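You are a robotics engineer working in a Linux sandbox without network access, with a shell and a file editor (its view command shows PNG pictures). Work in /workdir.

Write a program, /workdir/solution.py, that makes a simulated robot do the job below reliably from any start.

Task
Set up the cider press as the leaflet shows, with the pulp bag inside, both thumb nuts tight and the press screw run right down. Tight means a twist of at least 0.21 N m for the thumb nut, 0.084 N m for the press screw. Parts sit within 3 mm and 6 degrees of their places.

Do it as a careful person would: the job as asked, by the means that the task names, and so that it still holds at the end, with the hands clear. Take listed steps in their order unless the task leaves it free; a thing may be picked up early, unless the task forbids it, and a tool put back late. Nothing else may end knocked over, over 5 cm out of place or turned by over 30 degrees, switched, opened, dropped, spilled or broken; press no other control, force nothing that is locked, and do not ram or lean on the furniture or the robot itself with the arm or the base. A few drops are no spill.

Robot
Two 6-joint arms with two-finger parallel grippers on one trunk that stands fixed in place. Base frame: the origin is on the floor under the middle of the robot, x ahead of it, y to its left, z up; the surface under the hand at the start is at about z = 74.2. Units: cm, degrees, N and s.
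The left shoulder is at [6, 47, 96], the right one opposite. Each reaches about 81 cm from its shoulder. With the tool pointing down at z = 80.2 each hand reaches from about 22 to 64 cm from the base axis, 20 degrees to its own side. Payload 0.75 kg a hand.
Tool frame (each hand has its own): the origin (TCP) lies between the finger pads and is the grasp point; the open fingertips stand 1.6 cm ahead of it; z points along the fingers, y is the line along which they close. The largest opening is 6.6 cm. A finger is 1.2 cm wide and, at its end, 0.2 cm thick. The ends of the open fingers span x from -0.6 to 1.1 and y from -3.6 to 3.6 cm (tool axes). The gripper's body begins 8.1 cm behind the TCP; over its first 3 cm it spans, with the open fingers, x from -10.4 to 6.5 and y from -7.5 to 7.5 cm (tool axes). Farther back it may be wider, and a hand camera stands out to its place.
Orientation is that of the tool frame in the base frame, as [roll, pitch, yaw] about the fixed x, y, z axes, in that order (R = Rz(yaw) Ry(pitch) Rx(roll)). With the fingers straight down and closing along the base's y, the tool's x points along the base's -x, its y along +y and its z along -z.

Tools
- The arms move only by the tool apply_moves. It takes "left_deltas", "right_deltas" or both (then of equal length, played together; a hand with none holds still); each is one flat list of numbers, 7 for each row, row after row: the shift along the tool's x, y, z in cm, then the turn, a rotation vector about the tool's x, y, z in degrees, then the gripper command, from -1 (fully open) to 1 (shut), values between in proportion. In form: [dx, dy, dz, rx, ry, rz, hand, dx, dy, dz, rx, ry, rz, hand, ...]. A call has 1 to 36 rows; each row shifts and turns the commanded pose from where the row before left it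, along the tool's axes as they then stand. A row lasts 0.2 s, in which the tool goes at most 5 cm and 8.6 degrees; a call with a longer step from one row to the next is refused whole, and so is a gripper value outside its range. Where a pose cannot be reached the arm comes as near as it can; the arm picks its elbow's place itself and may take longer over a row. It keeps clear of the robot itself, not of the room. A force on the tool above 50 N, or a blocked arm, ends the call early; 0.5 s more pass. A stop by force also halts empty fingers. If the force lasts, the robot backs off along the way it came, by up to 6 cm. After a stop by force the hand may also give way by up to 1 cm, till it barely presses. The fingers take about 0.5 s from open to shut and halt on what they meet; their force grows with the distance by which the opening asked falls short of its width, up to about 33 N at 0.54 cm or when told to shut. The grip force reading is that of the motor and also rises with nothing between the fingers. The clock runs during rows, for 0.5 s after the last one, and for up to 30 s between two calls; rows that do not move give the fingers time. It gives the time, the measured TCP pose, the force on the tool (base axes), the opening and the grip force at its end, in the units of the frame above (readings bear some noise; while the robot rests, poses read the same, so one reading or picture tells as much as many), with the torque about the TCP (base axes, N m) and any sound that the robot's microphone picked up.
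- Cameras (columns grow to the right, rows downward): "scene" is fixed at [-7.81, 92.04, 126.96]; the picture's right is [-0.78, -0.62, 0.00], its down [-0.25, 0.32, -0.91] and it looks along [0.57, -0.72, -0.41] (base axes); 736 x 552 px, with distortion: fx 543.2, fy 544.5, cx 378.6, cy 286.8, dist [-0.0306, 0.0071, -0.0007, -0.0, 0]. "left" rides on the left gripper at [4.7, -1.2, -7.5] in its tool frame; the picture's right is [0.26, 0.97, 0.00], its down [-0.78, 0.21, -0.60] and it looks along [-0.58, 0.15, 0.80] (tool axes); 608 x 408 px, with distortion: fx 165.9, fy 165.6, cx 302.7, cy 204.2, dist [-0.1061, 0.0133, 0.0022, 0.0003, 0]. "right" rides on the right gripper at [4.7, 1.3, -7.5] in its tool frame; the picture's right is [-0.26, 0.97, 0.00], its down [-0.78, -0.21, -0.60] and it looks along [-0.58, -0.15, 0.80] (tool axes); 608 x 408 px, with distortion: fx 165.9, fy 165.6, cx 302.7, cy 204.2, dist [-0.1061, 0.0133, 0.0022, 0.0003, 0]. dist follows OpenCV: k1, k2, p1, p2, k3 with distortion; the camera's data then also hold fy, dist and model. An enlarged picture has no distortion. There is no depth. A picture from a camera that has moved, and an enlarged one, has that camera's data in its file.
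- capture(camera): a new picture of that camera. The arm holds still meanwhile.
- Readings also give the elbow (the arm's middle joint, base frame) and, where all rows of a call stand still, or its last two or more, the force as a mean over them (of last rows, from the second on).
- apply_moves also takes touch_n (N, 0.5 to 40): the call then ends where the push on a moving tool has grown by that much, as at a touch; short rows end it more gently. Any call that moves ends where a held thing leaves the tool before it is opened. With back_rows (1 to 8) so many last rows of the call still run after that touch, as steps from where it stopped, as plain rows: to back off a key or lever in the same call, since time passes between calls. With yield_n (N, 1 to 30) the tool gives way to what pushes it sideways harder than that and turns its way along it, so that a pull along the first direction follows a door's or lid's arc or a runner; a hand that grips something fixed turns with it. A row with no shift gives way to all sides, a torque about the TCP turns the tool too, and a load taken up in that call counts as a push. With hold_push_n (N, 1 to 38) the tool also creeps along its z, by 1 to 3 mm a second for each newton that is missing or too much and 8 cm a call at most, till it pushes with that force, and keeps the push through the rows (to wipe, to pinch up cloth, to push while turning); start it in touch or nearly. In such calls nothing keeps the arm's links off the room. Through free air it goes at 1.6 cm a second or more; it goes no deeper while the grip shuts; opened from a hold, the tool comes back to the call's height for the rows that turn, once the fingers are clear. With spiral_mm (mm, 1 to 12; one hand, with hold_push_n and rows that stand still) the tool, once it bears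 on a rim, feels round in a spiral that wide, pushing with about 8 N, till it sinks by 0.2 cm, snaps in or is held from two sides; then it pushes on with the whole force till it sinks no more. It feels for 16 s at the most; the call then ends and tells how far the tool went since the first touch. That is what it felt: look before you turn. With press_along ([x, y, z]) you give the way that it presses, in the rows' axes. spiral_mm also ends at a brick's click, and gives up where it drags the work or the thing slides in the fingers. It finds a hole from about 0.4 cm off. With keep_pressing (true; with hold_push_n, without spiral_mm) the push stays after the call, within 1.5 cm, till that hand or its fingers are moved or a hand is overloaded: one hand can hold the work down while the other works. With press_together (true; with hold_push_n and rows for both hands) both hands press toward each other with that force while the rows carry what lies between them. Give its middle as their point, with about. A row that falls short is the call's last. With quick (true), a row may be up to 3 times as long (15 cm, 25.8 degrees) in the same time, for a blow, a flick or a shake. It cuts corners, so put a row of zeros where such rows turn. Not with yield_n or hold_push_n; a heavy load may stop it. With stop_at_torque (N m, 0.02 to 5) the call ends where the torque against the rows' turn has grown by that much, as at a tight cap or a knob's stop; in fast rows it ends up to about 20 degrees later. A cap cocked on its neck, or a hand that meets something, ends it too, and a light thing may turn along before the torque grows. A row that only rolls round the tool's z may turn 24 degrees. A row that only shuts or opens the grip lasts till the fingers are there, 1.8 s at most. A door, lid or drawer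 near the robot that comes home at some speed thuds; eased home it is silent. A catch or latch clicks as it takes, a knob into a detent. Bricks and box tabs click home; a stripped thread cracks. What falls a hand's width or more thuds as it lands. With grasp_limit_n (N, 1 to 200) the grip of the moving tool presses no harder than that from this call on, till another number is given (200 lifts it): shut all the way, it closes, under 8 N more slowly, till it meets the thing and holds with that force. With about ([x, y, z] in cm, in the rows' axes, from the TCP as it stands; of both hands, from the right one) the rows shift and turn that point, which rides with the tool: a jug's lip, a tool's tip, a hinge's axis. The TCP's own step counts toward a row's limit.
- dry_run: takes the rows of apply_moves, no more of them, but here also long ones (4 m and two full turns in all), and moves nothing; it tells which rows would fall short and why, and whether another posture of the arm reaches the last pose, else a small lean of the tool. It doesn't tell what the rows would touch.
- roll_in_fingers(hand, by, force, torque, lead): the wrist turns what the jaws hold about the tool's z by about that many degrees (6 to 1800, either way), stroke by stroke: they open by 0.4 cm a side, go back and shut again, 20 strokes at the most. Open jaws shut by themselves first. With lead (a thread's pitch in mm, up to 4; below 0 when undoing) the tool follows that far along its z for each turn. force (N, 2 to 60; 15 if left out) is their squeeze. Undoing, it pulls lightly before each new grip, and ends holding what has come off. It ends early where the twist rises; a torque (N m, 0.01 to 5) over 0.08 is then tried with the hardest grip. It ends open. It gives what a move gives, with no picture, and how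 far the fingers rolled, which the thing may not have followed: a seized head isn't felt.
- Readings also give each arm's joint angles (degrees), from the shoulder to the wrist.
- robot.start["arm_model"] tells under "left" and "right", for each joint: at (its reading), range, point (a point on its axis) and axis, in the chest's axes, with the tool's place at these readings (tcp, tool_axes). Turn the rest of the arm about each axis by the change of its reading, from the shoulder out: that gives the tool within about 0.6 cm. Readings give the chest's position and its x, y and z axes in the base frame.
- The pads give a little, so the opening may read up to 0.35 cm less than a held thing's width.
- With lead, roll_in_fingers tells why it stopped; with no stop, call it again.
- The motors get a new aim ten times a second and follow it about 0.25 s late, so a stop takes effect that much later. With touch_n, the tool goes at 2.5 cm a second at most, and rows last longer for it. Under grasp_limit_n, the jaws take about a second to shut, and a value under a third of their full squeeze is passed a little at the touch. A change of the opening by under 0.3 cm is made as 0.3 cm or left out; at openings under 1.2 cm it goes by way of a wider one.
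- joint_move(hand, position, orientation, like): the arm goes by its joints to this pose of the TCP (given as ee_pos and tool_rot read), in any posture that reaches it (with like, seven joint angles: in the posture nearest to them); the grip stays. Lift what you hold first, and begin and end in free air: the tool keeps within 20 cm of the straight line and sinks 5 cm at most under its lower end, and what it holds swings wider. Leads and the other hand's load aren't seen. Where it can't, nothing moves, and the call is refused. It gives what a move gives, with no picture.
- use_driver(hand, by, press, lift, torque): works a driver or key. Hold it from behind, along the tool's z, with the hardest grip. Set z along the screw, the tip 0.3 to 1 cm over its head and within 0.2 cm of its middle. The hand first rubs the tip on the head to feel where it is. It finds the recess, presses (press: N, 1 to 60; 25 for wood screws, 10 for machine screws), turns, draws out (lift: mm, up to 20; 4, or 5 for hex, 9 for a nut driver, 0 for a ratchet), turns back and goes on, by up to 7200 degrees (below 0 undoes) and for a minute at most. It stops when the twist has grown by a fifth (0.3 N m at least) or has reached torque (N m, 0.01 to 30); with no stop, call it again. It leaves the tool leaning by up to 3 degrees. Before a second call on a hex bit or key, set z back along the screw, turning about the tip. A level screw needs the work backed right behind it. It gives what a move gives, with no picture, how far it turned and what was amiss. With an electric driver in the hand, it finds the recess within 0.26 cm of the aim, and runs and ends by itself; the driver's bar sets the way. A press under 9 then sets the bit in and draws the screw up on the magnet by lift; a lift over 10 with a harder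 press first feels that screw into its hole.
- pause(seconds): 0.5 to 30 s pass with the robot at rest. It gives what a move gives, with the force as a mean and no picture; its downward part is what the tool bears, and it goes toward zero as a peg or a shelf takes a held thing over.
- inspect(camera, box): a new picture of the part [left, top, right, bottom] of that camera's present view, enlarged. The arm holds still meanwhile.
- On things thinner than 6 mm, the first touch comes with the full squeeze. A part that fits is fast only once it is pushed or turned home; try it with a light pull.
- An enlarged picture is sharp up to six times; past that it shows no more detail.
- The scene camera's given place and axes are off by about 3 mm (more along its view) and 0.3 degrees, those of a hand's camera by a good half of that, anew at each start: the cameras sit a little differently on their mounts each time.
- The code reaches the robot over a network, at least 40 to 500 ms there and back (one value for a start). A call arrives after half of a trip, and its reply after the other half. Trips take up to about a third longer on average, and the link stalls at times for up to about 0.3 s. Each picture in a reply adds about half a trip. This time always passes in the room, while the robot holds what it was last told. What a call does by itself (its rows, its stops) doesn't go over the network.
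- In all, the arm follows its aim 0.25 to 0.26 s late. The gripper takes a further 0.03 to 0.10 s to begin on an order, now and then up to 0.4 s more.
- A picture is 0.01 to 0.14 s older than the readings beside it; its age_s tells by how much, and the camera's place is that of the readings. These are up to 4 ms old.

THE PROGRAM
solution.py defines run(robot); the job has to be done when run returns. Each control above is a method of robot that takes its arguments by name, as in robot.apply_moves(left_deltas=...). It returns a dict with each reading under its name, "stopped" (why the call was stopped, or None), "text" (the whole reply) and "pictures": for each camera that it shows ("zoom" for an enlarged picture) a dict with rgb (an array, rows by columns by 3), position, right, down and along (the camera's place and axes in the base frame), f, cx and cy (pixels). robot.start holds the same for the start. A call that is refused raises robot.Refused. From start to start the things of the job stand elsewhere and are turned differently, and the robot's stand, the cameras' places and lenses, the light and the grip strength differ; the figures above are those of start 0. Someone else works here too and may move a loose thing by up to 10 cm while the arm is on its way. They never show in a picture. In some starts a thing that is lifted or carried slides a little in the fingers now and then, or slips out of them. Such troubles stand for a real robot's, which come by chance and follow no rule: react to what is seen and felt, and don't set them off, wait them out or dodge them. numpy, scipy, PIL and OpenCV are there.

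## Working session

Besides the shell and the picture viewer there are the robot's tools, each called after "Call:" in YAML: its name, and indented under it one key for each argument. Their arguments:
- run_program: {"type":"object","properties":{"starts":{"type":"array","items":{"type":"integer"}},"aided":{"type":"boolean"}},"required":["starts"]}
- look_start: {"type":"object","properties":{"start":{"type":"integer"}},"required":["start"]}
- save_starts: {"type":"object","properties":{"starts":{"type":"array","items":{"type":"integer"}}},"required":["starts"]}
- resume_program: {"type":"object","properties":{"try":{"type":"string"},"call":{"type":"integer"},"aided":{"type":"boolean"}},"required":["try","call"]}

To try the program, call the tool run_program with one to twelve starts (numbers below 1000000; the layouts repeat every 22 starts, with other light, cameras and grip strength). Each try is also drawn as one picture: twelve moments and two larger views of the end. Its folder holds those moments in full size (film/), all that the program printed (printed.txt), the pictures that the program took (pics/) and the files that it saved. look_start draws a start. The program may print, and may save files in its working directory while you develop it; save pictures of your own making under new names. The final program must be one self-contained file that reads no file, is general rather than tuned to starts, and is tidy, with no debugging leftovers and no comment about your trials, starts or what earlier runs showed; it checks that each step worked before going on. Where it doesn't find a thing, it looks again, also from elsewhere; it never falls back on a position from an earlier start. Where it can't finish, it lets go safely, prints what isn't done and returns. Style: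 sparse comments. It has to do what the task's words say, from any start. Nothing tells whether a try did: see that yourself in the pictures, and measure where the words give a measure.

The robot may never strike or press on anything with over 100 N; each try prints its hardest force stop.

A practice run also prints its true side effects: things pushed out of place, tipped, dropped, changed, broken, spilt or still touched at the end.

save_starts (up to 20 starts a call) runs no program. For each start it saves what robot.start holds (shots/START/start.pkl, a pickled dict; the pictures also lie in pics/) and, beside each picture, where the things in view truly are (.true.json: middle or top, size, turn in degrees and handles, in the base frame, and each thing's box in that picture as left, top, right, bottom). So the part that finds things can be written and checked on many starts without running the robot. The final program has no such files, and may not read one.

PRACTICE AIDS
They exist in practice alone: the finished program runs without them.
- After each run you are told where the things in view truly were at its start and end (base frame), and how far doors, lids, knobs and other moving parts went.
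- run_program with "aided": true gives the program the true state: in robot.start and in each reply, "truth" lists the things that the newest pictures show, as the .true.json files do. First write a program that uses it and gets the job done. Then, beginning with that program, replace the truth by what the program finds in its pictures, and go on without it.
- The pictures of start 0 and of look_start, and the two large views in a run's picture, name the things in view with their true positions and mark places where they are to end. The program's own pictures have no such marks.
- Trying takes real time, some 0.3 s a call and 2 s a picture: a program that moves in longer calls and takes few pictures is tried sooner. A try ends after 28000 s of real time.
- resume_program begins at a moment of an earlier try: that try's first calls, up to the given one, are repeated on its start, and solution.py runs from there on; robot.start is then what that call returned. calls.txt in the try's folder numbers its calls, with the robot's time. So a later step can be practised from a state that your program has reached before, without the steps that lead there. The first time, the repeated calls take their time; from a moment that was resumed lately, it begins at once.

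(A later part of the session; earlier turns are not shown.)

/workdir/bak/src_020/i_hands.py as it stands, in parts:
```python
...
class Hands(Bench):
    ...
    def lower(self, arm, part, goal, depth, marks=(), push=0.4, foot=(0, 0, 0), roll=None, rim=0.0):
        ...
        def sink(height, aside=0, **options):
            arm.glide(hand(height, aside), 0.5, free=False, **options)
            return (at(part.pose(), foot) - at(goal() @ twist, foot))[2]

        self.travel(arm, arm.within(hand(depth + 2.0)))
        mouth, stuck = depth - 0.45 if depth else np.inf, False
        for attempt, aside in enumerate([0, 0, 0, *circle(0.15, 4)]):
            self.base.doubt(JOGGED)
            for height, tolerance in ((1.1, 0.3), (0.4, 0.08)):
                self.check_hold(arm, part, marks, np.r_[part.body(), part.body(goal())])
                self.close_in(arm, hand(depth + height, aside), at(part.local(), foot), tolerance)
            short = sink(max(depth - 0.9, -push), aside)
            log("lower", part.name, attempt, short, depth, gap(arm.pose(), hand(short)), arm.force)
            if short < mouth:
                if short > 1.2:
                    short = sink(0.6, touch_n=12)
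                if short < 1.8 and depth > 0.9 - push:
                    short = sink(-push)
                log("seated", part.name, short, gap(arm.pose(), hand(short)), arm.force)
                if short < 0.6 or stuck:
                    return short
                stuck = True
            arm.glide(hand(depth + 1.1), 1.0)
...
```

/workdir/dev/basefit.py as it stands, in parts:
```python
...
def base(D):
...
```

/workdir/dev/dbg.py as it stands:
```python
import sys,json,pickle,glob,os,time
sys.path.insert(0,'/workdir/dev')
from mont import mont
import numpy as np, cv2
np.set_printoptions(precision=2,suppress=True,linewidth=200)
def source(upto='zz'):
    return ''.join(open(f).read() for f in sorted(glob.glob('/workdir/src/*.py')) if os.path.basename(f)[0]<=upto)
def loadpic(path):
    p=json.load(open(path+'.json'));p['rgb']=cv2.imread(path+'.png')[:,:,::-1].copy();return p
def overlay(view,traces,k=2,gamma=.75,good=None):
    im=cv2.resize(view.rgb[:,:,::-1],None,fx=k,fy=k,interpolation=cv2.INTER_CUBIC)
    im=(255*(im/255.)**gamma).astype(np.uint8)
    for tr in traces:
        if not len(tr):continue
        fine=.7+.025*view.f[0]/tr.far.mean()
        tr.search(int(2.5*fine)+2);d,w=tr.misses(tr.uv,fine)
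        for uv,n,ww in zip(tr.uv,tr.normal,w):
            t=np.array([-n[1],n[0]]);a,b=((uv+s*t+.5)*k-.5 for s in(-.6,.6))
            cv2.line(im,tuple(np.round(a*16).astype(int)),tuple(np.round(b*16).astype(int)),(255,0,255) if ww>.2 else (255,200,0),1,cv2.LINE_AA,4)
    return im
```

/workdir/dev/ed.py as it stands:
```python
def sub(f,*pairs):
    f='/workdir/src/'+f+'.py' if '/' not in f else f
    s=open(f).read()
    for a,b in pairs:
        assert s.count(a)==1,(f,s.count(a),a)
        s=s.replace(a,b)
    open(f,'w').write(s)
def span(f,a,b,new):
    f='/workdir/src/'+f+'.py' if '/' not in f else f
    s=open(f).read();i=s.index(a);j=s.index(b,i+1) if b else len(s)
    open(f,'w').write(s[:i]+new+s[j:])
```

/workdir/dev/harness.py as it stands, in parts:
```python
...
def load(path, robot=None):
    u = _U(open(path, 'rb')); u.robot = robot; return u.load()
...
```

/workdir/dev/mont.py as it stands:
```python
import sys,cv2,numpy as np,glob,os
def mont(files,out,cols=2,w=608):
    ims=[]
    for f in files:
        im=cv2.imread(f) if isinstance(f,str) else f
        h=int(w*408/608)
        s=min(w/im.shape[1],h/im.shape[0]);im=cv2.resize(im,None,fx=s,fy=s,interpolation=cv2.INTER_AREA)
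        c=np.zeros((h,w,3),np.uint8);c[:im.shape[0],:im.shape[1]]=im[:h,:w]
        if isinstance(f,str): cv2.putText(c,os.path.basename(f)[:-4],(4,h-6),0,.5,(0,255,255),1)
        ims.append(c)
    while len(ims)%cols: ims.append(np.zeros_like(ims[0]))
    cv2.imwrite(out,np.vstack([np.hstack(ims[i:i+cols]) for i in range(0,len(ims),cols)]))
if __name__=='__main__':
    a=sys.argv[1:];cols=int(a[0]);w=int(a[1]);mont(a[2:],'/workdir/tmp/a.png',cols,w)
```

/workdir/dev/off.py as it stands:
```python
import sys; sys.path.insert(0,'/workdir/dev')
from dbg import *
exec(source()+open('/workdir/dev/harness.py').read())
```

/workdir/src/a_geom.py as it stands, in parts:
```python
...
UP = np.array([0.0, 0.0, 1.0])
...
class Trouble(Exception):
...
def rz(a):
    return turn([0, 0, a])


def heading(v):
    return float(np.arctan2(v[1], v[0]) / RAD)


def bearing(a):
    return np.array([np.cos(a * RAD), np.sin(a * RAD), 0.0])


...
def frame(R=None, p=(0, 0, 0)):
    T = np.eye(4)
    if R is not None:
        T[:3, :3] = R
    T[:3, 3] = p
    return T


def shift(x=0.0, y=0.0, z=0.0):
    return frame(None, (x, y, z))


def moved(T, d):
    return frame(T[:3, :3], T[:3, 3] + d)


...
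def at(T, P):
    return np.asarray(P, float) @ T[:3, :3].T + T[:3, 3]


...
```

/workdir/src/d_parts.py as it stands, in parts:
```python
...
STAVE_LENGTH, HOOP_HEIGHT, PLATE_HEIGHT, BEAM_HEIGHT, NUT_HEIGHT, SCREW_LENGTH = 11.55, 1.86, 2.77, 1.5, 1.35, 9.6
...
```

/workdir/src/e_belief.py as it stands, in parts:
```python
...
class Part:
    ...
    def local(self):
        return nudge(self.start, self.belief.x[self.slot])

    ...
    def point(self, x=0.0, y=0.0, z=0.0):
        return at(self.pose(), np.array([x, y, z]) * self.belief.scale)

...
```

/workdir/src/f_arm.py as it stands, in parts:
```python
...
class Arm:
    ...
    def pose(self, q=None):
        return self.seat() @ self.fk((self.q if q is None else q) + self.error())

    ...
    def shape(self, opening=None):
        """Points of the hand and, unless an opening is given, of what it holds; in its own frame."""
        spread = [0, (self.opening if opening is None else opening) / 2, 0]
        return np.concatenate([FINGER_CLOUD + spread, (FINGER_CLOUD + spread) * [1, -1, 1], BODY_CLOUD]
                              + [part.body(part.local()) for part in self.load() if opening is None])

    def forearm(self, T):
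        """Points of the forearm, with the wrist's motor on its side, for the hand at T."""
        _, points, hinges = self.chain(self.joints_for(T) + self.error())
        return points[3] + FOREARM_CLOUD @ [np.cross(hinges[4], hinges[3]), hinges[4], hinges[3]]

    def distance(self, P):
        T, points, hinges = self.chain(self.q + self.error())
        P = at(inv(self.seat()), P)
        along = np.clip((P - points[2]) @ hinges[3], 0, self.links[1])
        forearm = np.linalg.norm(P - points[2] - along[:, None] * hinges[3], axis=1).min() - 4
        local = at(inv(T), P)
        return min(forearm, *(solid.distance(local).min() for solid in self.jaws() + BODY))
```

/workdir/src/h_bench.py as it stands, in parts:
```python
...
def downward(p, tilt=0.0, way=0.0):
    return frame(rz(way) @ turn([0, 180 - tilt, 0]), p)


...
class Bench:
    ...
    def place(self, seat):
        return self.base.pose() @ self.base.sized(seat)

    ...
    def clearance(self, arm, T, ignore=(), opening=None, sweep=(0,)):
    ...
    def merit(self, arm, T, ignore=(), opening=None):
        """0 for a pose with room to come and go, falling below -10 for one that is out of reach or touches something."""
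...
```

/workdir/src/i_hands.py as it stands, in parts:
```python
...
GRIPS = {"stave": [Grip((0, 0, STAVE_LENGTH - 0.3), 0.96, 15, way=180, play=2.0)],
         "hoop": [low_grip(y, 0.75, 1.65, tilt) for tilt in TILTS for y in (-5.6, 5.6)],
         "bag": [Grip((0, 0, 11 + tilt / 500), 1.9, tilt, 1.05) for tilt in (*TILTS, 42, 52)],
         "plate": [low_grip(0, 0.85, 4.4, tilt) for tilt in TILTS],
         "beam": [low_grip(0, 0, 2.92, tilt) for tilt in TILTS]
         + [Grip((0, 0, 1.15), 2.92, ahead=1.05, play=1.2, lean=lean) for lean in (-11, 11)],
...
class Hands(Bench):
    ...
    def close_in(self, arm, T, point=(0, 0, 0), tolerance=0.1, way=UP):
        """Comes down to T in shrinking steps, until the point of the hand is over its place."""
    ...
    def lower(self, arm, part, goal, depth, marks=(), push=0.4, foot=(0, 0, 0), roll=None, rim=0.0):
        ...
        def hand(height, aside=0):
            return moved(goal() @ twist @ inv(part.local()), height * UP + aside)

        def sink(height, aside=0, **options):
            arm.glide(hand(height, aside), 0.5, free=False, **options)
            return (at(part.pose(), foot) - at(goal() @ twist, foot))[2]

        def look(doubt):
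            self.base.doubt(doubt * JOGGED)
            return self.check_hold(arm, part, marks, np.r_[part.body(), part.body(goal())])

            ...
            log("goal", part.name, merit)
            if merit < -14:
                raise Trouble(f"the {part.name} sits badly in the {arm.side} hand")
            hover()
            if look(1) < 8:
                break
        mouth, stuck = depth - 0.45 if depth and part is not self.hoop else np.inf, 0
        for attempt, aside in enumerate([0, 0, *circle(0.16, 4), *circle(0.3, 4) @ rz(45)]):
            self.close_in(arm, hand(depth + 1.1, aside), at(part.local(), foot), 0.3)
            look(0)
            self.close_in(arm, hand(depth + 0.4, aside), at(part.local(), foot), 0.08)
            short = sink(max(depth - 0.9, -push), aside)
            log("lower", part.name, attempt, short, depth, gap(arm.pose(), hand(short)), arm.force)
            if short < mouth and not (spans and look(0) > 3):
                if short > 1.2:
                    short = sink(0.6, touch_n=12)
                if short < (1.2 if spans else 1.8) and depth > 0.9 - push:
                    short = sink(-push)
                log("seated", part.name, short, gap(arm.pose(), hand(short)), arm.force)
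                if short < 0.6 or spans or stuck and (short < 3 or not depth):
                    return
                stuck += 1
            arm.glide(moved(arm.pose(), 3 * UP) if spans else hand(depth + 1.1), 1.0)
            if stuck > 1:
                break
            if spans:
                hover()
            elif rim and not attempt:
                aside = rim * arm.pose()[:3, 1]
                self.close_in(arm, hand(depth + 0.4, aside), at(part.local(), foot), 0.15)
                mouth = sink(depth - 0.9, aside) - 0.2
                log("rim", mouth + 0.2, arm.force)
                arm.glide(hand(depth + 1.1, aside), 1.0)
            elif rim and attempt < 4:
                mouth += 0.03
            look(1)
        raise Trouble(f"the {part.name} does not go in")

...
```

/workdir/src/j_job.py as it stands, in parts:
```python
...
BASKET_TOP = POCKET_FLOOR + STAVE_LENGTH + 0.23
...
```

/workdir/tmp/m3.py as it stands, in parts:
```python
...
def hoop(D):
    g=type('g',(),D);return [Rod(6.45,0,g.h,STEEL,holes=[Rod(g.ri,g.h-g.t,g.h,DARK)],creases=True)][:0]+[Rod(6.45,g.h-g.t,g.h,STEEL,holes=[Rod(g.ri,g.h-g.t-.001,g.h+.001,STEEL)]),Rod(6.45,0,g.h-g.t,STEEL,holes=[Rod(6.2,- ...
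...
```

```bash
cd /workdir; awk '/^#639 /,/^#700 /' runs/049_start151/log.txt | grep -v "close_in \[" | sed -E 's/([0-9]\.[0-9]{2})[0-9]+/\1/g; s/ dq \[[^]]*\] qerr \[[^]]*\]//' | cut -c1-260 | sed -n 14,70p; ls runs/049_start151/film | tail -4; ls runs/049_start151/ob/066[0-9]*.jpg; ls runs/049_start151/pics | tail -3
```

```text
#648 t1198 grip plate 4.27 4.30
#649 t1200 mv l 6 [43.85 34.57 79.75] err [-0.15  0.06 -0.4 ] F [ 2.  0. -6.] 
#649 t1200 goal plate -0.70
#650 t1206 mv l 25 [36.41 14.28 92.55] err [-0.27  0.05 -0.23] F [ 1.  0. -3.] 
#651 t1206   ob 344 l f381 plate 0.90 [ 0.    0.02  0.03 -0.68 -0.33  0.2 ] TE[0.04 0.37 0.  ] tilt 0/1 base 0.62 [-0.04  0.    0.    0.05  0.05  0.17] TE[-0.01  0.38 -0.08] tilt 0/0 hoop 0.98 [-0.02 -0.01  0.03  0.43  0.52  0.17] TE[ 0.06  0.34 -0.16] tilt 1/
#652 t1209 mv l 2 [36.7  14.52 92.2 ] err [ 0.02  0.36 -0.24] F [-3.  2. -5.] 
#653 t1210 mv l 3 [36.7  14.22 91.75] err [ 0.03  0.06 -0.09] F [ 0.  1. -2.] 
#654 t1210   ob 345 l f373 plate 0.89 [ 0.    0.    0.01 -0.07  0.01  0.21] TE[0.02 0.35 0.04] tilt 1/0 base 0.76 [-0.02  0.02 -0.    0.03  0.01 -0.02] TE[-0.02  0.38 -0.08] tilt 0/0 hoop 0.98 [-0.02  0.01  0.01  0.09  0.09 -0.02] TE[ 0.05  0.33 -0.15] tilt 1/
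#655 t1212 mv l 2 [36.7  14.18 91.55] err [ 0.03  0.02 -0.18] F [ 2. -4. -4.] 
#656 t1214 mv l 3 [36.64 14.17 91.15] err [-0.03  0.01  0.02] F [ 0. -0. -3.] 
#657 t1216 mv l 6 [36.74 14.1  89.96] err [ 0.07 -0.06  0.13] F [-0.  0. -1.] 
#657 t1216 lower plate 0 1.04 1.81 [-0.07  0.06  0.    0.04  0.22  0.11] [-0.4  0.5 -1.1]
#658 t1218 mv l 5 [36.71 14.09 89.1 ] err [ 0.05 -0.06  0.18] F [-0.  1.  4.] 
#658 t1218 seated plate 0.18 [-0.05  0.06  0.    0.12  0.14 -0.06] [-0.2  0.7  4.1]
#659 t1220 mv l 3 [36.58 14.21 89.48] err [-0.07  0.05 -0.27] F [ 1.  0. -6.] 
#660 t1221 mv l 2 [36.65 14.15 89.17] err [-0.01 -0.01  0.02] F [ 1.  0. -3.] 
#662 t1225 mv l 6 [36.74 14.04 93.65] err [ 0.13 -0.1   0.49] F [ 0. -0. -1.] 
#663 t1226 mv l 5 [ 38.7   13.98 102.95] err [0.01 0.11 0.17] F [ 1.  0. -3.] 
#664 t1226   ob 346 l f310 plate 0.78 [ 0.07 -0.05  0.12 -0.74 -0.72 -0.06] TE[-0.01  0.34  0.02] tilt 0/1 base 0.83 [ 0.03  0.03  0.01  0.02 -0.03 -0.06] TE[-0.02  0.39 -0.08] tilt 0/0
#664 t1226 check_seat plate 1 0.77 0.93 [0.02 0.11 1.03]
#665 t1229 mv l 4 [ 38.38  14.27 104.83] err [0.01 0.08 0.  ] F [ 3. -2.  0.] 
#666 t1229   ob 347 l f318 hoop 0.98 [-0.05 -0.1  -0.08  0.12 -1.39 -0.  ] TE[ 0.09  0.32 -0.34] tilt 1/1 base 0.90 [-0.01 -0.02  0.   -0.02  0.01 -0.  ] TE[-0.01  0.38 -0.08] tilt 0/0
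#666 t1229 check_seat hoop 1 0.97 0.67 [0.1  0.08 1.41]
#666 t1229 STAGE plate True cpu 105
#666 t1229 fetch beam left -2.29 False
#666 t1229 pick left beam [0.   0.   1.09] tilt 14.89 cant 0.0 cost 0.6 -2.29
#667 t1234 mv l 18 [27.54 52.36 81.28] err [ 0.15 -0.35  0.07] F [ 2.  1. -3.] 
#668 t1234   ob 348 l f220 beam 0.98 [ 0.07 -0.11  0.02  0.13  0.07 -0.09] TE[-0.4   0.12  0.04] tilt 0/0
#669 t1237 mv l 5 [27.19 52.45 78.77] err [-0.29 -0.14 -0.26] F [ 0.  0. -0.] 
#670 t1238 mv l 3 [27.69 52.7  78.48] err [0.21 0.11 0.06] F [-1. -1.  2.] 
#671 t1240 mv l 2 [27.45 52.62 78.38] err [-0.03  0.03 -0.04] F [1. 1. 0.] 
#672 t1240   ob 349 l f204 beam 1.00 [-0.01 -0.02 -0.03 -0.01  0.13 -0.03] TE[-0.39  0.11  0.02] tilt 0/0
#673 t1242 mv l 4 [27.6  52.62 76.82] err [0.1  0.05 0.02] F [-1. -1.  1.] 
#674 t1244 mv l 3 [27.48 52.64 76.22] err [-0.02  0.06  0.02] F [2. 1. 1.] 
#675 t1245 grip beam 2.83 2.85
#676 t1247 mv l 6 [28.75 52.59 79.76] err [-0.12 -0.05  0.06] F [ 0. -0. -6.] 
#676 t1247 goal beam -1.53
#677 t1253 mv l 25 [41.03 14.83 95.52] err [-0.22  0.3  -0.96] F [-2.  3. -4.] 
#678 t1253   ob 350 l f133 beam 0.95 [-0.03 -0.03 -0.02  0.06  1.01 -0.03] TE[-0.11  0.24 -0.07] tilt 1/2 base 0.94 [ 0.04  0.03  0.01 -0.01 -0.09 -0.57] TE[-0.01  0.4  -0.07] tilt 0/0
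#679 t1256 mv l 6 [37.01 14.49 96.08] err [ 0.26  0.   -0.12] F [ 3. -4. -2.] 
#680 t1257 mv l 3 [36.68 14.47 95.66] err [-0.07 -0.03  0.06] F [ 1. -3. -3.] 
#681 t1257   ob 351 l f195 beam 0.90 [ 0.    0.11 -0.36  0.48  0.66  0.03] TE[-0.01  0.29  0.1 ] tilt 1/0 base 0.90 [-0.08  0.07 -0.06  0.02  0.1   0.39] TE[-0.03  0.44 -0.09] tilt 0/0
#682 t1259 mv l 2 [36.75 14.43 95.94] err [ 0.04 -0.01  0.1 ] F [ 2. -2. -3.] 
#683 t1260 mv l 3 [36.73 14.5  95.37] err [0.03 0.06 0.13] F [ 1. -0. -1.] 
#684 t1262 mv l 6 [36.66 14.38 93.94] err [-0.04 -0.06  0.  ] F [-0. -1. -1.] 
#684 t1262 lower beam 0 1.76 2.66 [ 0.04  0.06 -0.   -0.2   0.16  0.33] [-0.3 -0.8 -1.3]
#685 t1262   ob 352 l f199 beam 0.91 [-0.01 -0.01 -0.02  0.25  0.1  -0.1 ] TE[-0.08  0.26  0.06] tilt 2/0 base 0.93 [ 0.02  0.02 -0.04 -0.01 -0.01  0.02] TE[-0.02  0.46 -0.11] tilt 0/0
#686 t1265 mv l 5 [36.7  14.4  92.76] err [-0.02 -0.07 -0.02] F [ 1. -1. -1.] 
#687 t1267 mv l 5 [36.74 14.36 92.22] err [ 0.03 -0.12  0.45] F [-2.  3. 10.] 
#687 t1267 seated beam 0.04 [-0.03  0.12  0.    0.08 -0.05  0.16] [-1.9  3.4 10.4]
#689 t1270 mv l 6 [36.7  14.37 96.35] err [-0.02 -0.05  0.31] F [ 1. -1. -1.] 
#690 t1270   ob 353 l f211 beam 0.93 [ 0.05  0.    0.14  0.14 -0.46 -0.03] TE[-0.11  0.4   0.1 ] tilt 0/0 base 0.89 [-0.03 -0.01  0.05 -0.12 -0.02 -0.04] TE[-0.05  0.5  -0.1 ] tilt 0/0
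#690 t1270 check_seat beam 0 0.93 0.76 [0.08 0.1  0.51]
#690 t1270 STAGE beam True cpu 107
#690 t1270 fetch nut left -1.46 False
#690 t1270 pick left nut [0. 0. 1.] tilt 0.32 cant 0.0 cost 0.0 -1.46
#691 t1278 mv l 28 [35.45 44.52 81.08] err [ 0.19 -0.44 -0.09] F [ 1. -0.  2.] 
08_1133s.png
09_1402s.png
10_1727s.png
11_2110s.png
runs/049_start151/ob/0664_346.jpg
runs/049_start151/ob/0666_347.jpg
runs/049_start151/ob/0668_348.jpg
982_zoom.png
992_zoom.json
992_zoom.png
```

```bash
cd /workdir; grep -c "top hoop" runs/049_start151/replies.txt; ls runs/049_start151/pics | grep -c true; export OMP_NUM_THREADS=1; cat > tmp/p7.py <<'E'
import sys,re,glob,time; sys.path.insert(0,'/workdir/dev')
from off import *
for s in ('hoop','bag','plate','beam','screw'):
    J=load(glob.glob('runs/049_start151/cp_*_%s.pkl'%s)[0])
    print(s,np.round(J.base.point(),2),np.round(J.hoop.point(z=0.93),2),np.round(J.hoop.point(),2),J.scale)
for f in glob.glob('runs/049_start151/id_*.pkl'):
    t=load(f)[-1]; print(f,[(x['name'],x['centre'],x['tilt']) for x in t if 'hoop' in x['name'] or 'base' in x['name']])
E
python3 tmp/p7.py; python3 dev/mont.py 2 700 runs/049_start151/ob/0639_*.jpg runs/049_start151/ob/0666_347.jpg $(ls runs/049_start151/ob/*.jpg | tail -1) runs/049_start151/film/11_2110s.png; awk '/^#960 /,/^#985 /' runs/049_start151/log.txt | grep -v "close_in \[" | sed -E 's/([0-9]\.[0-9]{2})[0-9]+/\1/g; s/ dq \[[^]]*\] qerr \[[^]]*\]//' | cut -c1-200 | tail -32
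```

```text
0
0
hoop [36.76 14.15 74.04] [36.63 14.3  87.22] [36.64 14.3  86.31] 0.979430054790065
bag [36.78 14.11 74.05] [36.65 14.27 87.21] [36.65 14.26 86.3 ] 0.9795330621724121
plate [36.76 14.09 74.06] [36.64 14.07 87.16] [36.66 14.08 86.25] 0.9792593598701947
beam [36.72 14.2  74.03] [36.6  14.19 87.14] [36.62 14.19 86.23] 0.9792202359181864
screw [36.78 14.16 74.06] [36.7  14.15 87.17] [36.72 14.15 86.26] 0.9797897600454729
runs/049_start151/id_0704_nut.pkl [('press base', [36.0, 13.7, 83.3], 0), ('top hoop', [36.6, 13.7, 87.5], 1)]
#962 t1801 mv l 4 [66.37 12.59 76.5 ] err [ 0.02 -0.02  0.18] F [-4.  2.  1.] 
#963 t1802 grip screw 0.73 0.78
#964 t1804 mv l 6 [65.3  11.83 79.16] err [-0.21  0.17 -0.9 ] F [ 6. -3. -2.] 
#965 t1804   ob 390 l f520 screw 0.64 [-0.04  0.02  0.1   0.02  1.88  0.84]
#965 t1804 goal screw -2.43
#966 t1810 mv l 17 [54.01 -2.39 79.02] err [ 0.1  -0.01  0.41] F [-2.  4.  0.] 
#967 t1810   ob 391 l f502 screw 0.66 [-0.02  0.06  0.    1.23  1.11  0.39]
#968 t1812 mv l 3 [54.06 -2.44 78.38] err [ 0.12 -0.04  0.17] F [ 1. -2. -0.] 
#969 t1813 mv l 3 [53.91 -2.4  77.58] err [-0.03 -0.   -0.03] F [ 0. -1. -1.] 
#970 t1813   ob 392 l f507 screw 0.59 [ 0.02 -0.03 -0.02 -1.43 -0.45 -0.27]
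#971 t1813      follow_slide 0.94 
#971 t1813 slid screw 0.59 0.94 [-0.32  0.01  0.5   2.87 13.78  2.07]
#972 t1832   ! apply_moves the left forearm leant on something, up to 7 N
#972 t1832 mv l 8 [54.41 -1.22 77.1 ] err [0.99 0.57 0.44] F [ 4. -3. -3.] 
#973 t1834   ! apply_moves the left forearm leant on something, up to 18 N
#973 t1834 mv l 5 [54.5  -1.14 77.14] err [1.09 0.65 1.08] F [-0.  1.  1.] 
#974 t1836   ! apply_moves the left forearm leant on something, up to 17 N
#974 t1836 mv l 5 [54.53 -1.28 77.14] err [1.12 0.51 1.08] F [-1.  2.  2.] 
#974 t1836 MISHAP Trouble('the left hand met something') run_down:2541>fetch:2154>shift_part:2087>set_down:1921>lower:1887>close_in:1720 
#975 t1843   ! apply_moves the left forearm leant on something, up to 18 N
#975 t1843 mv l 27 [ 25.6   34.51 107.93] err [-0.4  -0.49 -0.11] F [ 1. -2. -0.] 
#976 t1843   ob 393 l f523 screw 0.92 [-0.35  0.05  0.15  1.53  4.23  1.86]
#976 t1843 goal screw -7.22
#977 t1851 mv l 29 [38.46 -1.79 76.67] err [ 0.01  0.34 -0.89] F [-0. -0. -0.] 
#978 t1851   ob 394 l f504 screw 0.87 [-0.02  0.   -0.16  0.38  2.97 -0.07]
#979 t1853 mv l 4 [38.59 -1.99 77.19] err [ 0.14  0.15 -0.04] F [ 1. -0. -0.] 
#980 t1854 mv l 3 [38.5  -2.09 76.64] err [0.04 0.05 0.02] F [ 0.  3. -0.] 
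#981 t1854   ob 395 l f503 screw 0.84 [ 0.01 -0.   -0.01  0.04  0.13  0.02]
#982 t1856 mv l 1 [38.45 -2.14 76.54] err [ 0.01 -0.01  0.02] F [-1. -1. -1.] 
#983 t1858 mv l 3 [38.51 -2.3  76.32] err [ 0.07 -0.16  0.4 ] F [-2.  6.  6.] 
#984 t1859 mv l 3 [38.53 -2.29 76.28] err [ 0.09 -0.16  0.36] F [-2.  8.  8.] 
#985 t1860 mv l 2 [38.53 -2.33 76.3 ] err [ 0.09 -0.19  0.38] F [-2.  4. 10.] 
```

View /workdir/tmp/a.png

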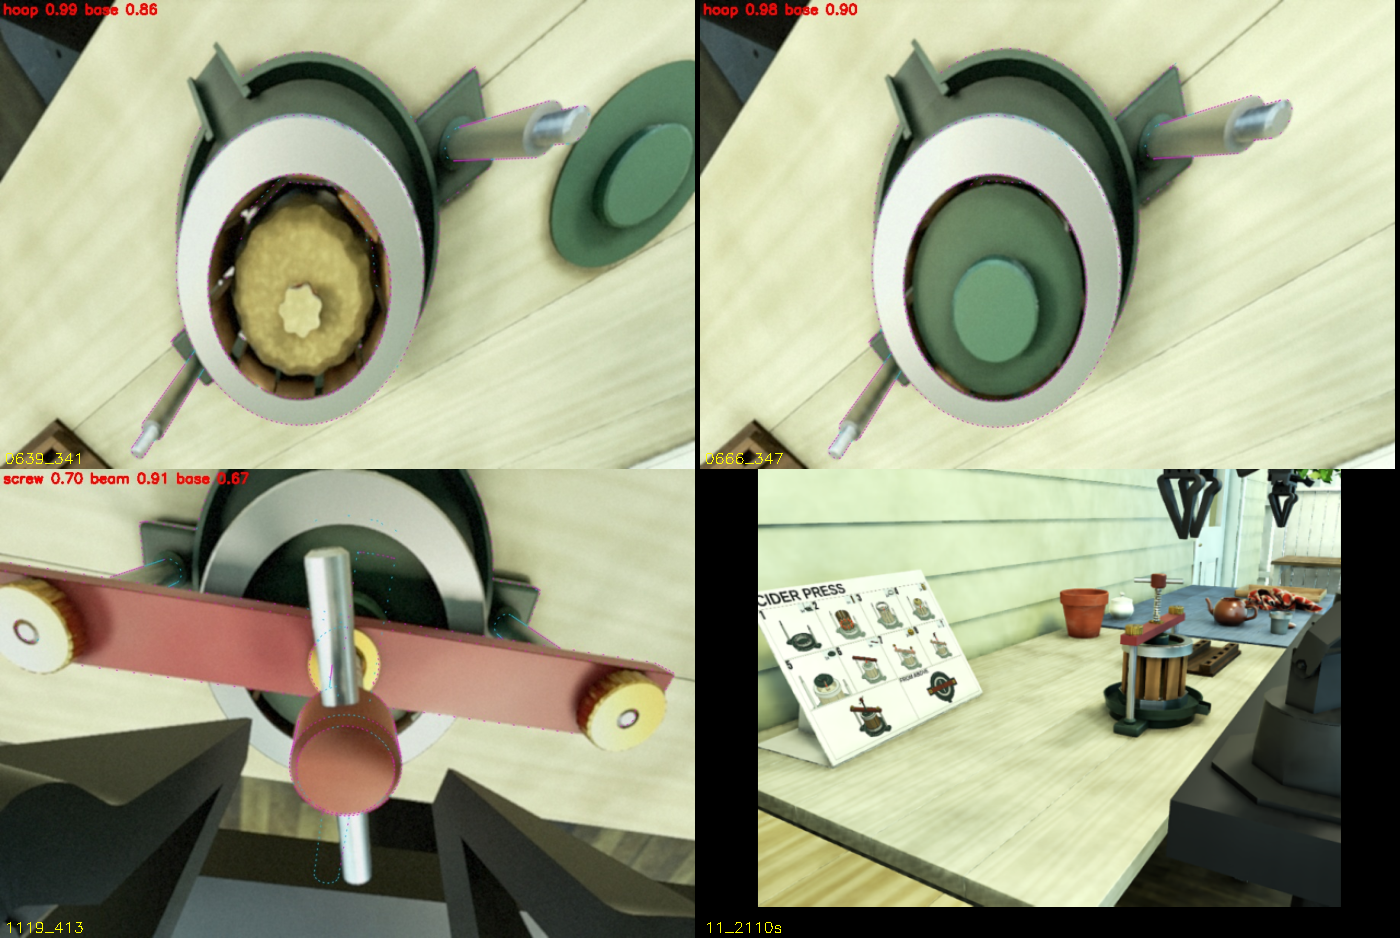

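```bash
cd /workdir; export OMP_NUM_THREADS=1; grep -l "leant" runs/04[3-9]_*/replies.txt; grep -n "def forearm" -A14 src/f_arm.py; cat > tmp/p8.py <<'E'
import sys,re,glob,time; sys.path.insert(0,'/workdir/dev')
from off import *
J=load('runs/049_start151/mh_0974.pkl'); a=J.left; T=a.pose()
print(T.round(2),a.q.round(0),J.clearance(a,T),J.clearance(a,T,[J.screw]))
F=a.forearm(T); P=at(T,a.shape())
for p in J.belief.known:
    if p.parent is not a: print(p.name,round(p.distance(F),1),round(p.distance(P),1),end='; ')
print('table',F[:,2].min()-J.table)
E
python3 tmp/p8.py; awk '/^#699 /,/^#790 /' runs/049_start146/log.txt | grep "centre\|check_seat\| ob " | sed -E 's/([0-9]\.[0-9]{2})[0-9]+/\1/g; s/base [0-9.]+ \[[^]]*\]//' | cut -c1-170
```

```text
runs/049_start151/replies.txt
283:    def forearm(self, T):
284-        """Points of the forearm, with the wrist's motor on its side, for the hand at T."""
285-        _, points, hinges = self.chain(self.joints_for(T) + self.error())
286-        return points[3] + FOREARM_CLOUD @ [np.cross(hinges[4], hinges[3]), hinges[4], hinges[3]]
287-
288-    def distance(self, P):
289-        T, points, hinges = self.chain(self.q + self.error())
290-        P = at(inv(self.seat()), P)
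291-        along = np.clip((P - points[2]) @ hinges[3], 0, self.links[1])
292-        forearm = np.linalg.norm(P - points[2] - along[:, None] * hinges[3], axis=1).min() - 4
293-        local = at(inv(T), P)
294-        return min(forearm, *(solid.distance(local).min() for solid in self.jaws() + BODY))
[[-0.22  0.89  0.4  54.53]
 [ 0.51  0.45 -0.73 -1.28]
 [-0.83  0.04 -0.55 77.14]
 [ 0.    0.    0.    1.  ]] [-40.  59.  68. -95.  18. 107.] -0.4312339140556423 -0.4312339140556423
base 2.4 2.5; rack 25.8 6.3; stave 4.0 3.5; stave 2.1 0.7; stave 0.1 -0.4; stave 0.2 1.3; stave -0.3 3.2; stave 0.6 5.8; stave 2.2 8.5; stave 3.9 9.5; stave 6.9 7.5; stave 5.9 5.0; hoop -0.1 -0.0; bag -0.4 0.8; plate -0.3 0.2; beam -0.1 3.2; nut 8.8 5.8; nut 2.2 8.8; holder 25.5 5.8; table 10.39090103301288
#699 t1338   ob 342 l f336 hoop 0.99 [ 0.27 -0.28  0.05  0.41  0.68 -0.11] TE[-0.02  0.25  0.04] tilt 0/1  TE[-0.11  0.29  0.12] tilt 0/0
#699 t1338 check_seat hoop 1 0.99 0.91 [0.32 0.05 0.78]
#701 t1342   ob 343 l f303 hoop 0.88 [ 0.04 -0.02  0.03 -1.3   0.64 -0.17] TE[-0.02  0.32  0.06] tilt 0/1  TE[-0.05  0.31  0.12] tilt 0/0
#706 t1352 centre [0.07 0.41 0.  ] [0. 0. 0.] [ 4.8 -5.2  0.7] 2.91
#707 t1354 centre [ 0.08 -0.02  0.  ] [0.09 0.51 0.  ] [ 4.9 -4.9  0.7] 2.91
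#711 t1362   ob 344 l f342 hoop 1.00 [-0.07 -0.25  0.04  1.24 -1.25 -0.03] TE[-0.    0.3   0.03] tilt 1/2  TE[-0.05  0.31  0.13] tilt 0/0
#711 t1362 check_seat hoop 1 0.99 0.93 [0.24 0.04 1.76]
#713 t1365   ob 345 l f303 hoop 0.66 [-0.03 -0.01  0.23 -0.04  0.71 -0.02] TE[-0.07  0.34  0.27] tilt 1/1  TE[-0.05  0.26  0.12] tilt 0/0
#718 t1374 centre [0.21 0.46 0.  ] [0. 0. 0.] [ 2.6 -4.2 -0.2] 2.91
#719 t1376 centre [0.23 0.13 0.  ] [0.25 0.55 0.  ] [ 2.3 -5.2 -0.7] 2.93
#720 t1379 centre [0.07 0.12 0.  ] [0.58 0.73 0.  ] [-3.8  0.3  1.6] 2.93
#721 t1381 centre [0.01 0.09 0.  ] [0.69 0.93 0.  ] [-1.8 -1.2  1.6] 2.94
#722 t1384 centre [-0.08 -0.06  0.  ] [0.71 1.12 0.  ] [ 0.7 -4.4 -0.3] 2.94
#726 t1390   ob 346 l f340 hoop 0.99 [ 0.05 -0.33  0.07  0.87  0.46 -0.01] TE[-0.04  0.27  0.06] tilt 1/1  TE[-0.05  0.27  0.12] tilt 0/0
#726 t1390 check_seat hoop 1 0.98 0.92 [0.31 0.07 0.95]
#728 t1394   ob 347 l f301 hoop 0.88 [ 0.02  0.01  0.01 -0.52  0.81 -0.11] TE[-0.06  0.34  0.06] tilt 1/1  TE[-0.02  0.29  0.13] tilt 0/0
#734 t1405 centre [0.21 0.41 0.  ] [0. 0. 0.] [ 3.5 -5.3 -0.1] 2.91
#735 t1407 centre [0.07 0.27 0.  ] [0.25 0.5  0.  ] [ 2.3 -4.3  1.1] 2.93
#736 t1409 centre [0.1  0.12 0.  ] [0.35 0.86 0.  ] [ 2.8 -6.4  1.3] 2.94
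#737 t1412 centre [ 0.37 -0.08  0.  ] [0.51 1.06 0.  ] [-2.5 -2.4  2.3] 2.98
#741 t1419   ob 348 l f340 hoop 0.99 [ 0.01 -0.29  0.02  0.94  0.59  0.02] TE[-0.03  0.23  0.02] tilt 1/1  TE[-0.03  0.3   0.12] tilt 0/0
#741 t1419 check_seat hoop 1 0.98 0.93 [0.27 0.03 1.05]
#743 t1422   ob 349 l f307 hoop 0.88 [-0.02 -0.05  0.02 -0.7   0.86 -0.04] TE[-0.07  0.26  0.04] tilt 1/1  TE[-0.03  0.28  0.13] tilt 0/0
#750 t1435 centre [0.4  0.57 0.  ] [0. 0. 0.] [ 4.4 -5.3  0. ] 2.91
#751 t1438 centre [0.11 0.3  0.  ] [0.46 0.66 0.  ] [-2.  -2.3  1.1] 2.94
#752 t1440 centre [0.21 0.03 0.  ] [0.6  1.05 0.  ] [ 3.5 -5.4  0.9] 2.94
#756 t1447   ob 350 l f344 hoop 0.99 [ 0.15 -0.25  0.02  0.34  0.3   0.03] TE[-0.    0.26  0.03] tilt 1/0  TE[-0.04  0.28  0.12] tilt 0/0
#756 t1447 check_seat hoop 1 0.98 0.92 [0.27 0.04 0.38]
#758 t1452   ob 351 l f307 hoop 0.88 [-0.02 -0.02 -0.01 -0.89  0.81 -0.18] TE[-0.05  0.31  0.03] tilt 1/1  TE[-0.03  0.27  0.11] tilt 0/0
#764 t1463 centre [0.1  0.52 0.  ] [0. 0. 0.] [ 5.1 -5.3  0.7] 2.93
#765 t1465 centre [0.12 0.15 0.  ] [0.12 0.62 0.  ] [ 4.1 -4.9  1.4] 2.94
#766 t1468 centre [0.08 0.04 0.  ] [0.31 0.85 0.  ] [-1.9 -0.9  1.8] 2.94
#770 t1475   ob 352 l f344 hoop 0.99 [-0.07 -0.33  0.04  0.6   0.12  0.09] TE[-0.03  0.2   0.02] tilt 1/1  TE[-0.04  0.27  0.11] tilt 0/0
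#770 t1475 check_seat hoop 1 0.98 0.93 [0.3  0.04 0.59]
#772 t1478   ob 353 l f298 hoop 0.85 [-0.05 -0.01  0.04 -0.4   1.11 -0.04] TE[-0.09  0.24  0.07] tilt 1/1  TE[-0.05  0.26  0.11] tilt 0/0
#777 t1488 centre [0.33 0.47 0.  ] [0. 0. 0.] [ 2.9 -4.4 -0.8] 2.91
#778 t1490 centre [0.16 0.19 0.  ] [0.38 0.56 0.  ] [ 2.7 -5.3  0.9] 2.93
#779 t1493 centre [0.03 0.07 0.  ] [0.6  0.83 0.  ] [-1.1 -1.5  1.4] 2.94
#780 t1495 centre [ 0.14 -0.08  0.  ] [0.67 0.99 0.  ] [-0.2 -3.4  1. ] 2.94
#785 t1507   ob 354 l f307  TE[-0.1   0.34  0.11] tilt 0/0
#787 t1509   ob 355 l f340 hoop 0.99 [ 0.26 -0.26  0.03  0.75  1.06 -0.02] TE[0.01 0.24 0.  ] tilt 1/1  TE[-0.07  0.33  0.11] tilt 0/0
#787 t1509 check_seat hoop 1 0.98 0.92 [0.27 0.03 1.3 ]
#789 t1514   ob 356 l f305 hoop 0.86 [ 0.   -0.06  0.03 -1.43  0.49  0.05] TE[-0.03  0.27  0.03] tilt 1/2  TE[-0.04  0.31  0.1 ] tilt 0/0
```

```bash
cd /workdir; export OMP_NUM_THREADS=1; cat > tmp/p9.py <<'E'
import sys,re,glob,time; sys.path.insert(0,'/workdir/dev')
from off import *
for r in (151,146):
  J=load(glob.glob('runs/049_start%d/cp_*_end.pkl'%r)[0]); a=J.left; part=J.hoop
  seat=shift(z=BASKET_TOP - HOOP_HEIGHT); h=heading(J.base.pose()[:3,0])
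  for w in range(0,360,30):
    way=bearing(h+w); opening=2.9
    holds = [frame(rz(heading(way) + b)) @ grip.pose(J.scale) for grip in GRIPS[part.name] for b in (-90, 90)]
    m=[round(J.merit(a, moved(G, J.place(seat)[:3, 3]), [part, *J.staves], opening),1) for G in holds if G[:3,3]@way<1]
    tip=J.place(seat)[:3,3]+1.2*UP-6.7*way
    m2=[round(J.merit(a,downward(tip,t,heading(way)+s)@frame(rz(k))@shift(-0.2,0,-1.65),[part,*J.staves],0),1) for t in (25,45) for s in (-30,0,30) for k in (0,90,180,270)]
    print(r,w,max(m),max(m2))
E
python3 tmp/p9.py
```

```text
151 0 -24.5 -24.8
151 30 -16.9 -1.3
151 60 -18.4 -0.4
151 90 -13.3 -0.2
151 120 -18.4 -0.2
151 150 -16.2 -0.5
151 180 -24.4 -25.7
151 210 -16.8 -21.2
151 240 -18.5 -2.4
151 270 -13.5 -0.6
151 300 -19.8 -0.2
151 330 -18.2 -0.8
146 0 -25.9 -22.9
146 30 -12.1 -0.4
146 60 -14.9 -0.3
146 90 -11.1 -0.4
146 120 -14.9 -0.1
146 150 -17.7 -0.5
146 180 -26.2 -23.3
146 210 -23.3 -14.4
146 240 -14.7 -115.8
146 270 -12.3 -115.8
146 300 -16.5 -115.8
146 330 -24.2 -3.5
```

```bash
cd /workdir; for r in runs/049_*; do echo $r; grep -B14 "check_seat bag" $r/log.txt | grep " ob .* bag\|seated bag\|check_seat bag" | sed -E 's/([0-9]\.[0-9]{2})[0-9]+/\1/g; s/base [0-9.]+ \[[^]]*\]//; s/ hoop .*//; s/^#[0-9]+ t[0-9]+ +//; s/ob [0-9]+ l f[0-9]+ bag ([0-9.]+) \[[^]]*\]/\1/; s/ +/ /g' | tail -4| tr '\n' '|' | cut -c1-330; echo; done
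```

```text
runs/049_start138
seated bag 0.11 [-0.11 0.14 0. -0.09 0.26 0.21] [-2.3 1.8 8.2]|0.65 TE[-0.3 0.22 0.01] tilt 0/0 TE[-0.3 0.21 -0.28] tilt 0/0|check_seat bag 0 0.65 0.26 [0.02 0.01 0.31]|

runs/049_start139
seated bag 0.01 [-0.06 0.23 0. 0.35 0.23 -0.26] [-3.1 1.5 1.2]|0.69 TE[ 0.09 -0.19 0.39] tilt 0/0 TE[ 0.07 -0.28 0.05] tilt 0/0|check_seat bag 0 0.68 0.34 [0.13 0.03 0.43]|

runs/049_start146
0.82 TE[-0.09 0.26 0.33] tilt 0/0 TE[-0.09 0.31 0.07] tilt 0/0|seated bag 0.08 [-0.39 0.36 0. 0.13 0.37 0.45] [-2.9 2.5 4.7]|0.54 TE[-0.18 0.33 0.39] tilt 0/1 TE[-0.1 0.33 0.07] tilt 0/0|check_seat bag 0 0.53 0.22 [0.06 0.03 0.62]|

runs/049_start149
0.84 TE[-0.26 -0.14 0.36] tilt 1/1 TE[-0.29 -0.14 -0.02] tilt 0/0|seated bag 0.16 [-0.01 0.23 0. 0.17 -0.05 0.01] [-0.8 0. -4.5]|0.76 TE[-0.26 -0.15 0.26] tilt 0/1 TE[-0.3 -0.14 -0.02] tilt 0/0|check_seat bag 0 0.76 0.30 [0.09 0. 0.67]|

runs/049_start150
seated bag 0.44 [-0.22 0.13 0. -0.02 0.18 -0. ] [-1.4 0.3 -4.1]|0.54 TE[-0.94 0.13 0.22] tilt 0/0 TE[-0.5 0.22 -0.07] tilt 0/0|check_seat bag 0 0.54 0.26 [0.24 0.07 0.55]|

runs/049_start151
0.80 TE[0.01 0.35 0.32] tilt 0/1 TE[ 0.03 0.41 -0.08] tilt 0/0|seated bag 0.15 [-0.07 -0.05 0. 0.42 0.3 -0.14] [-1. 1.9 5.4]|0.53 TE[-0.06 0.3 0.22] tilt 0/0 TE[ 0.01 0.4 -0.08] tilt 0/0|check_seat bag 0 0.52 0.18 [0.08 0.01 0.55]|

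runs/049_start154
seated bag 0.51 [-0.06 0.25 0.01 0.64 0.96 -0.06] [-1. 2.1 1.8]|0.73 TE[-0.68 0.92 0.46] tilt 0/0 TE[-0.67 0.8 0.11] tilt 0/0|check_seat bag 0 0.72 0.36 [0.09 0.06 0.38]|

runs/049_start155
0.76 TE[-0.79 -0.26 0.55] tilt 1/0 TE[-0.77 -0.22 0.21] tilt 0/0|seated bag 0.05 [-0.09 0.1 0. 0.16 0.07 -0.59] [ 0.5 0.8 -2.4]|0.58 TE[-0.82 -0.19 0.53] tilt 0/0 TE[-0.78 -0.2 0.21] tilt 0/0|check_seat bag 0 0.57 0.14 [0.06 0.01 0.14]|

runs/049_start156
seated bag 0.19 [-0.07 0.09 -0. -0.04 0.03 -0.38] [-0.2 -0.7 -1.5]|0.62 TE[0.54 0.46 0.3 ] tilt 0/1 TE[0.52 0.46 0. ] tilt 0/0|check_seat bag 0 0.62 0.34 [0.06 0. 0.8 ]|

runs/049_start157
0.70 TE[-0.63 -0.48 0.17] tilt 1/0 TE[-0.68 -0.45 -0.24] tilt 0/0|seated bag 0.15 [ 0.08 0.06 -0. -0.39 0.03 0.35] [-0.3 1.1 -4.8]|0.68 TE[-0.58 -0.53 0.07] tilt 0/0 TE[-0.7 -0.44 -0.24] tilt 0/0|check_seat bag 0 0.68 0.49 [0.11 0.05 0.46]|

runs/049_start158
0.73 TE[ 0.09 -0.46 0.03] tilt 2/1 TE[ 0.05 -0.47 -0.18] tilt 0/0|seated bag 0.03 [-0.17 0.05 0. 0.32 0.24 -0.2 ] [-5. 3. 13.5]|0.75 TE[ 0.19 -0.49 -0.01] tilt 0/0 TE[ 0.04 -0.46 -0.19] tilt 0/0|check_seat bag 0 0.75 0.23 [0.12 0.07 0.55]|

runs/049_start159
0.87 TE[-0.88 -0.08 0.47] tilt 1/0 TE[-0.92 -0.02 0.04] tilt 0/0|seated bag 0.25 [-0.29 0.45 0. 0.45 0.45 0.49] [-2.1 1.8 8.4]|0.54 TE[-1.01 -0.03 0.41] tilt 0/1 TE[-0.92 -0.02 0.04] tilt 0/0|check_seat bag 0 0.53 0.47 [0.13 0. 0.8 ]|
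```

```bash
cd /workdir; cat > tmp/e5.py <<'E'
import sys; sys.path.insert(0,'dev')
from ed import *
sub('i_hands',("""        def sink(height, aside=0, **options):
""","""        def poise(height, aside, tolerance):
            self.close_in(arm, hand(height, aside), at(part.local(), foot), tolerance)

        def sink(height, aside=0, **options):
"""),
("""            self.close_in(arm, hand(depth + 1.1, aside), at(part.local(), foot), 0.3)
            look(0)
            self.close_in(arm, hand(depth + 0.4, aside), at(part.local(), foot), 0.08)
""","""            for height, tolerance in ((1.1, 0.3), (0.4, 0.08)):
                if self.clearance(arm, hand(depth + height), self.belief.arms) < (-0.2 if marks else 0.1):
                    raise Trouble(f"the {part.name} has slid too far in the {arm.side} hand")
                poise(depth + height, aside, tolerance)
                if height > 1:
                    look(0)
"""),
("""                    short = sink(0.6, touch_n=12)
""","""                    short = sink(0.6, touch_n=12)
                if short < 1.2 and depth and part.heavy:
                    poise(0.5, 0, 0.1)
"""),
("""                self.close_in(arm, hand(depth + 0.4, aside), at(part.local(), foot), 0.15)
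""","""                poise(depth + 0.4, aside, 0.15)
"""))
E
python3 tmp/e5.py; grep -h " goal " runs/04[6-9]_*/log.txt | awk '{if($5<-6) print $4, $5}' | sort | awk '{printf "%s %.1f; ",$1,$2}'; grep -n "def shape" -A8 src/f_arm.py; grep -h "MISHAP" runs/049_start139/log.txt runs/049_start157/log.txt | cut -c1-150;  grep "lower nut\| rim \|slid nut\|MISHAP" runs/049_start139/log.txt | sed -E 's/([0-9]\.[0-9]{2})[0-9]+/\1/g' | cut -c1-140 | tail -22
```

```text
screw -1000.0; screw -1000.0; screw -107.9; screw -45.4; screw -7.2; stave -6.0; stave -7.5; 277:    def shape(self, opening=None):
278-        """Points of the hand and, unless an opening is given, of what it holds; in its own frame."""
279-        spread = [0, (self.opening if opening is None else opening) / 2, 0]
280-        return np.concatenate([FINGER_CLOUD + spread, (FINGER_CLOUD + spread) * [1, -1, 1], BODY_CLOUD]
281-                              + [part.body(part.local()) for part in self.load() if opening is None])
282-
283-    def forearm(self, T):
284-        """Points of the forearm, with the wrist's motor on its side, for the hand at T."""
285-        _, points, hinges = self.chain(self.joints_for(T) + self.error())
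#112 t200 MISHAP Dropped('the nut slipped from the left hand') make_room:2314>shift_part:2086>pick:1791>glide:942>_follow:2713>follow:889>call:844 
#908 t1477 MISHAP Trouble('the nut does not go in') run_down:2544>start_nut:2512>lower:1913 
#103 t186 MISHAP Trouble('the nut is not where it was') make_room:2314>shift_part:2086>pick:1773>sight:1747 
#972 t1652 MISHAP Trouble('the right hand does not get down to the screw') run_down:2541>fetch:2157>pick:1778 
#112 t200 MISHAP Dropped('the nut slipped from the left hand') make_room:2314>shift_part:2086>pick:1791>glide:942>_follow:2713>follow:889>ca
#142 t257 lower nut 0 0.05 0 [-0.11 -0.03 -0.   -0.01  0.34 -0.02] [-2.2  1.2  5. ]
#181 t315 rim 1.62
#810 t1354 lower nut 0 0.19 0.6 [0.02 0.06 0.   0.06 0.34 0.19] [ 1.1 -2.3  8.6]
#814 t1361 rim 0.20 [ 1.3 -1.2 11.6]
#827 t1378 lower nut 1 0.24 0.6 [0.03 0.11 0.   0.75 0.42 0.16] [-0.1  1.  12.6]
#835 t1388 lower nut 2 0.23 0.6 [-0.03  0.13  0.    0.42  0.12  0.12] [-0.3  1.3 10.8]
#848 t1404 lower nut 3 0.25 0.6 [-0.02  0.11  0.    0.56  0.57  0.29] [ 0.6 -1.5  4.8]
#856 t1414 lower nut 4 0.24 0.6 [-0.01  0.16  0.    0.31  0.51  0.07] [ 1.1 -0.1 10.6]
#865 t1426 lower nut 5 0.22 0.6 [-0.04  0.17  0.   -0.    0.32 -0.54] [ 0.   2.2 10.3]
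#877 t1440 lower nut 6 0.22 0.6 [-0.05  0.22  0.    0.22  0.25  0.05] [-0.3  2.9 13.9]
#887 t1451 lower nut 7 0.22 0.6 [-0.04  0.12 -0.    0.83  0.14  0.37] [ 0.3 -1.4  9. ]
#898 t1466 lower nut 8 0.19 0.6 [ 0.    0.07  0.    0.95  0.45 -0.09] [ 2.8 -5.  10.8]
#906 t1476 lower nut 9 0.25 0.6 [-0.05  0.13  0.    0.21  0.16 -0.25] [-0.4  1.2 13.1]
#908 t1477 MISHAP Trouble('the nut does not go in') run_down:2544>start_nut:2512>lower:1913 
#919 t1495 lower nut 0 0.08 0 [-0.43  0.21  0.    0.21  0.65  0.07] [-1.7 -0.4  8.7]
#945 t1539 lower nut 0 0.25 0.6 [-0.08  0.13 -0.    0.24  0.02 -0.01] [-0.3  1.7 11.9]
#949 t1545 rim 0.83 [-0.5  1.  15. ]
#958 t1556 lower nut 1 0.17 0.6 [-0.03  0.13  0.    0.55  0.39 -0.13] [ 1.4 -1.2 11.9]
#1061 t1740 lower nut 0 0.16 0.6 [-0.05  0.12 -0.    0.19  0.21  0.08] [-3.1  2.5 12.3]
#1065 t1746 rim 0.50 [ 1.  -0.5 14.1]
#1073 t1757 lower nut 1 0.14 0.6 [-0.05  0.02  0.    0.39 -0.04 -0.03] [-6.   5.9 16.3]
```

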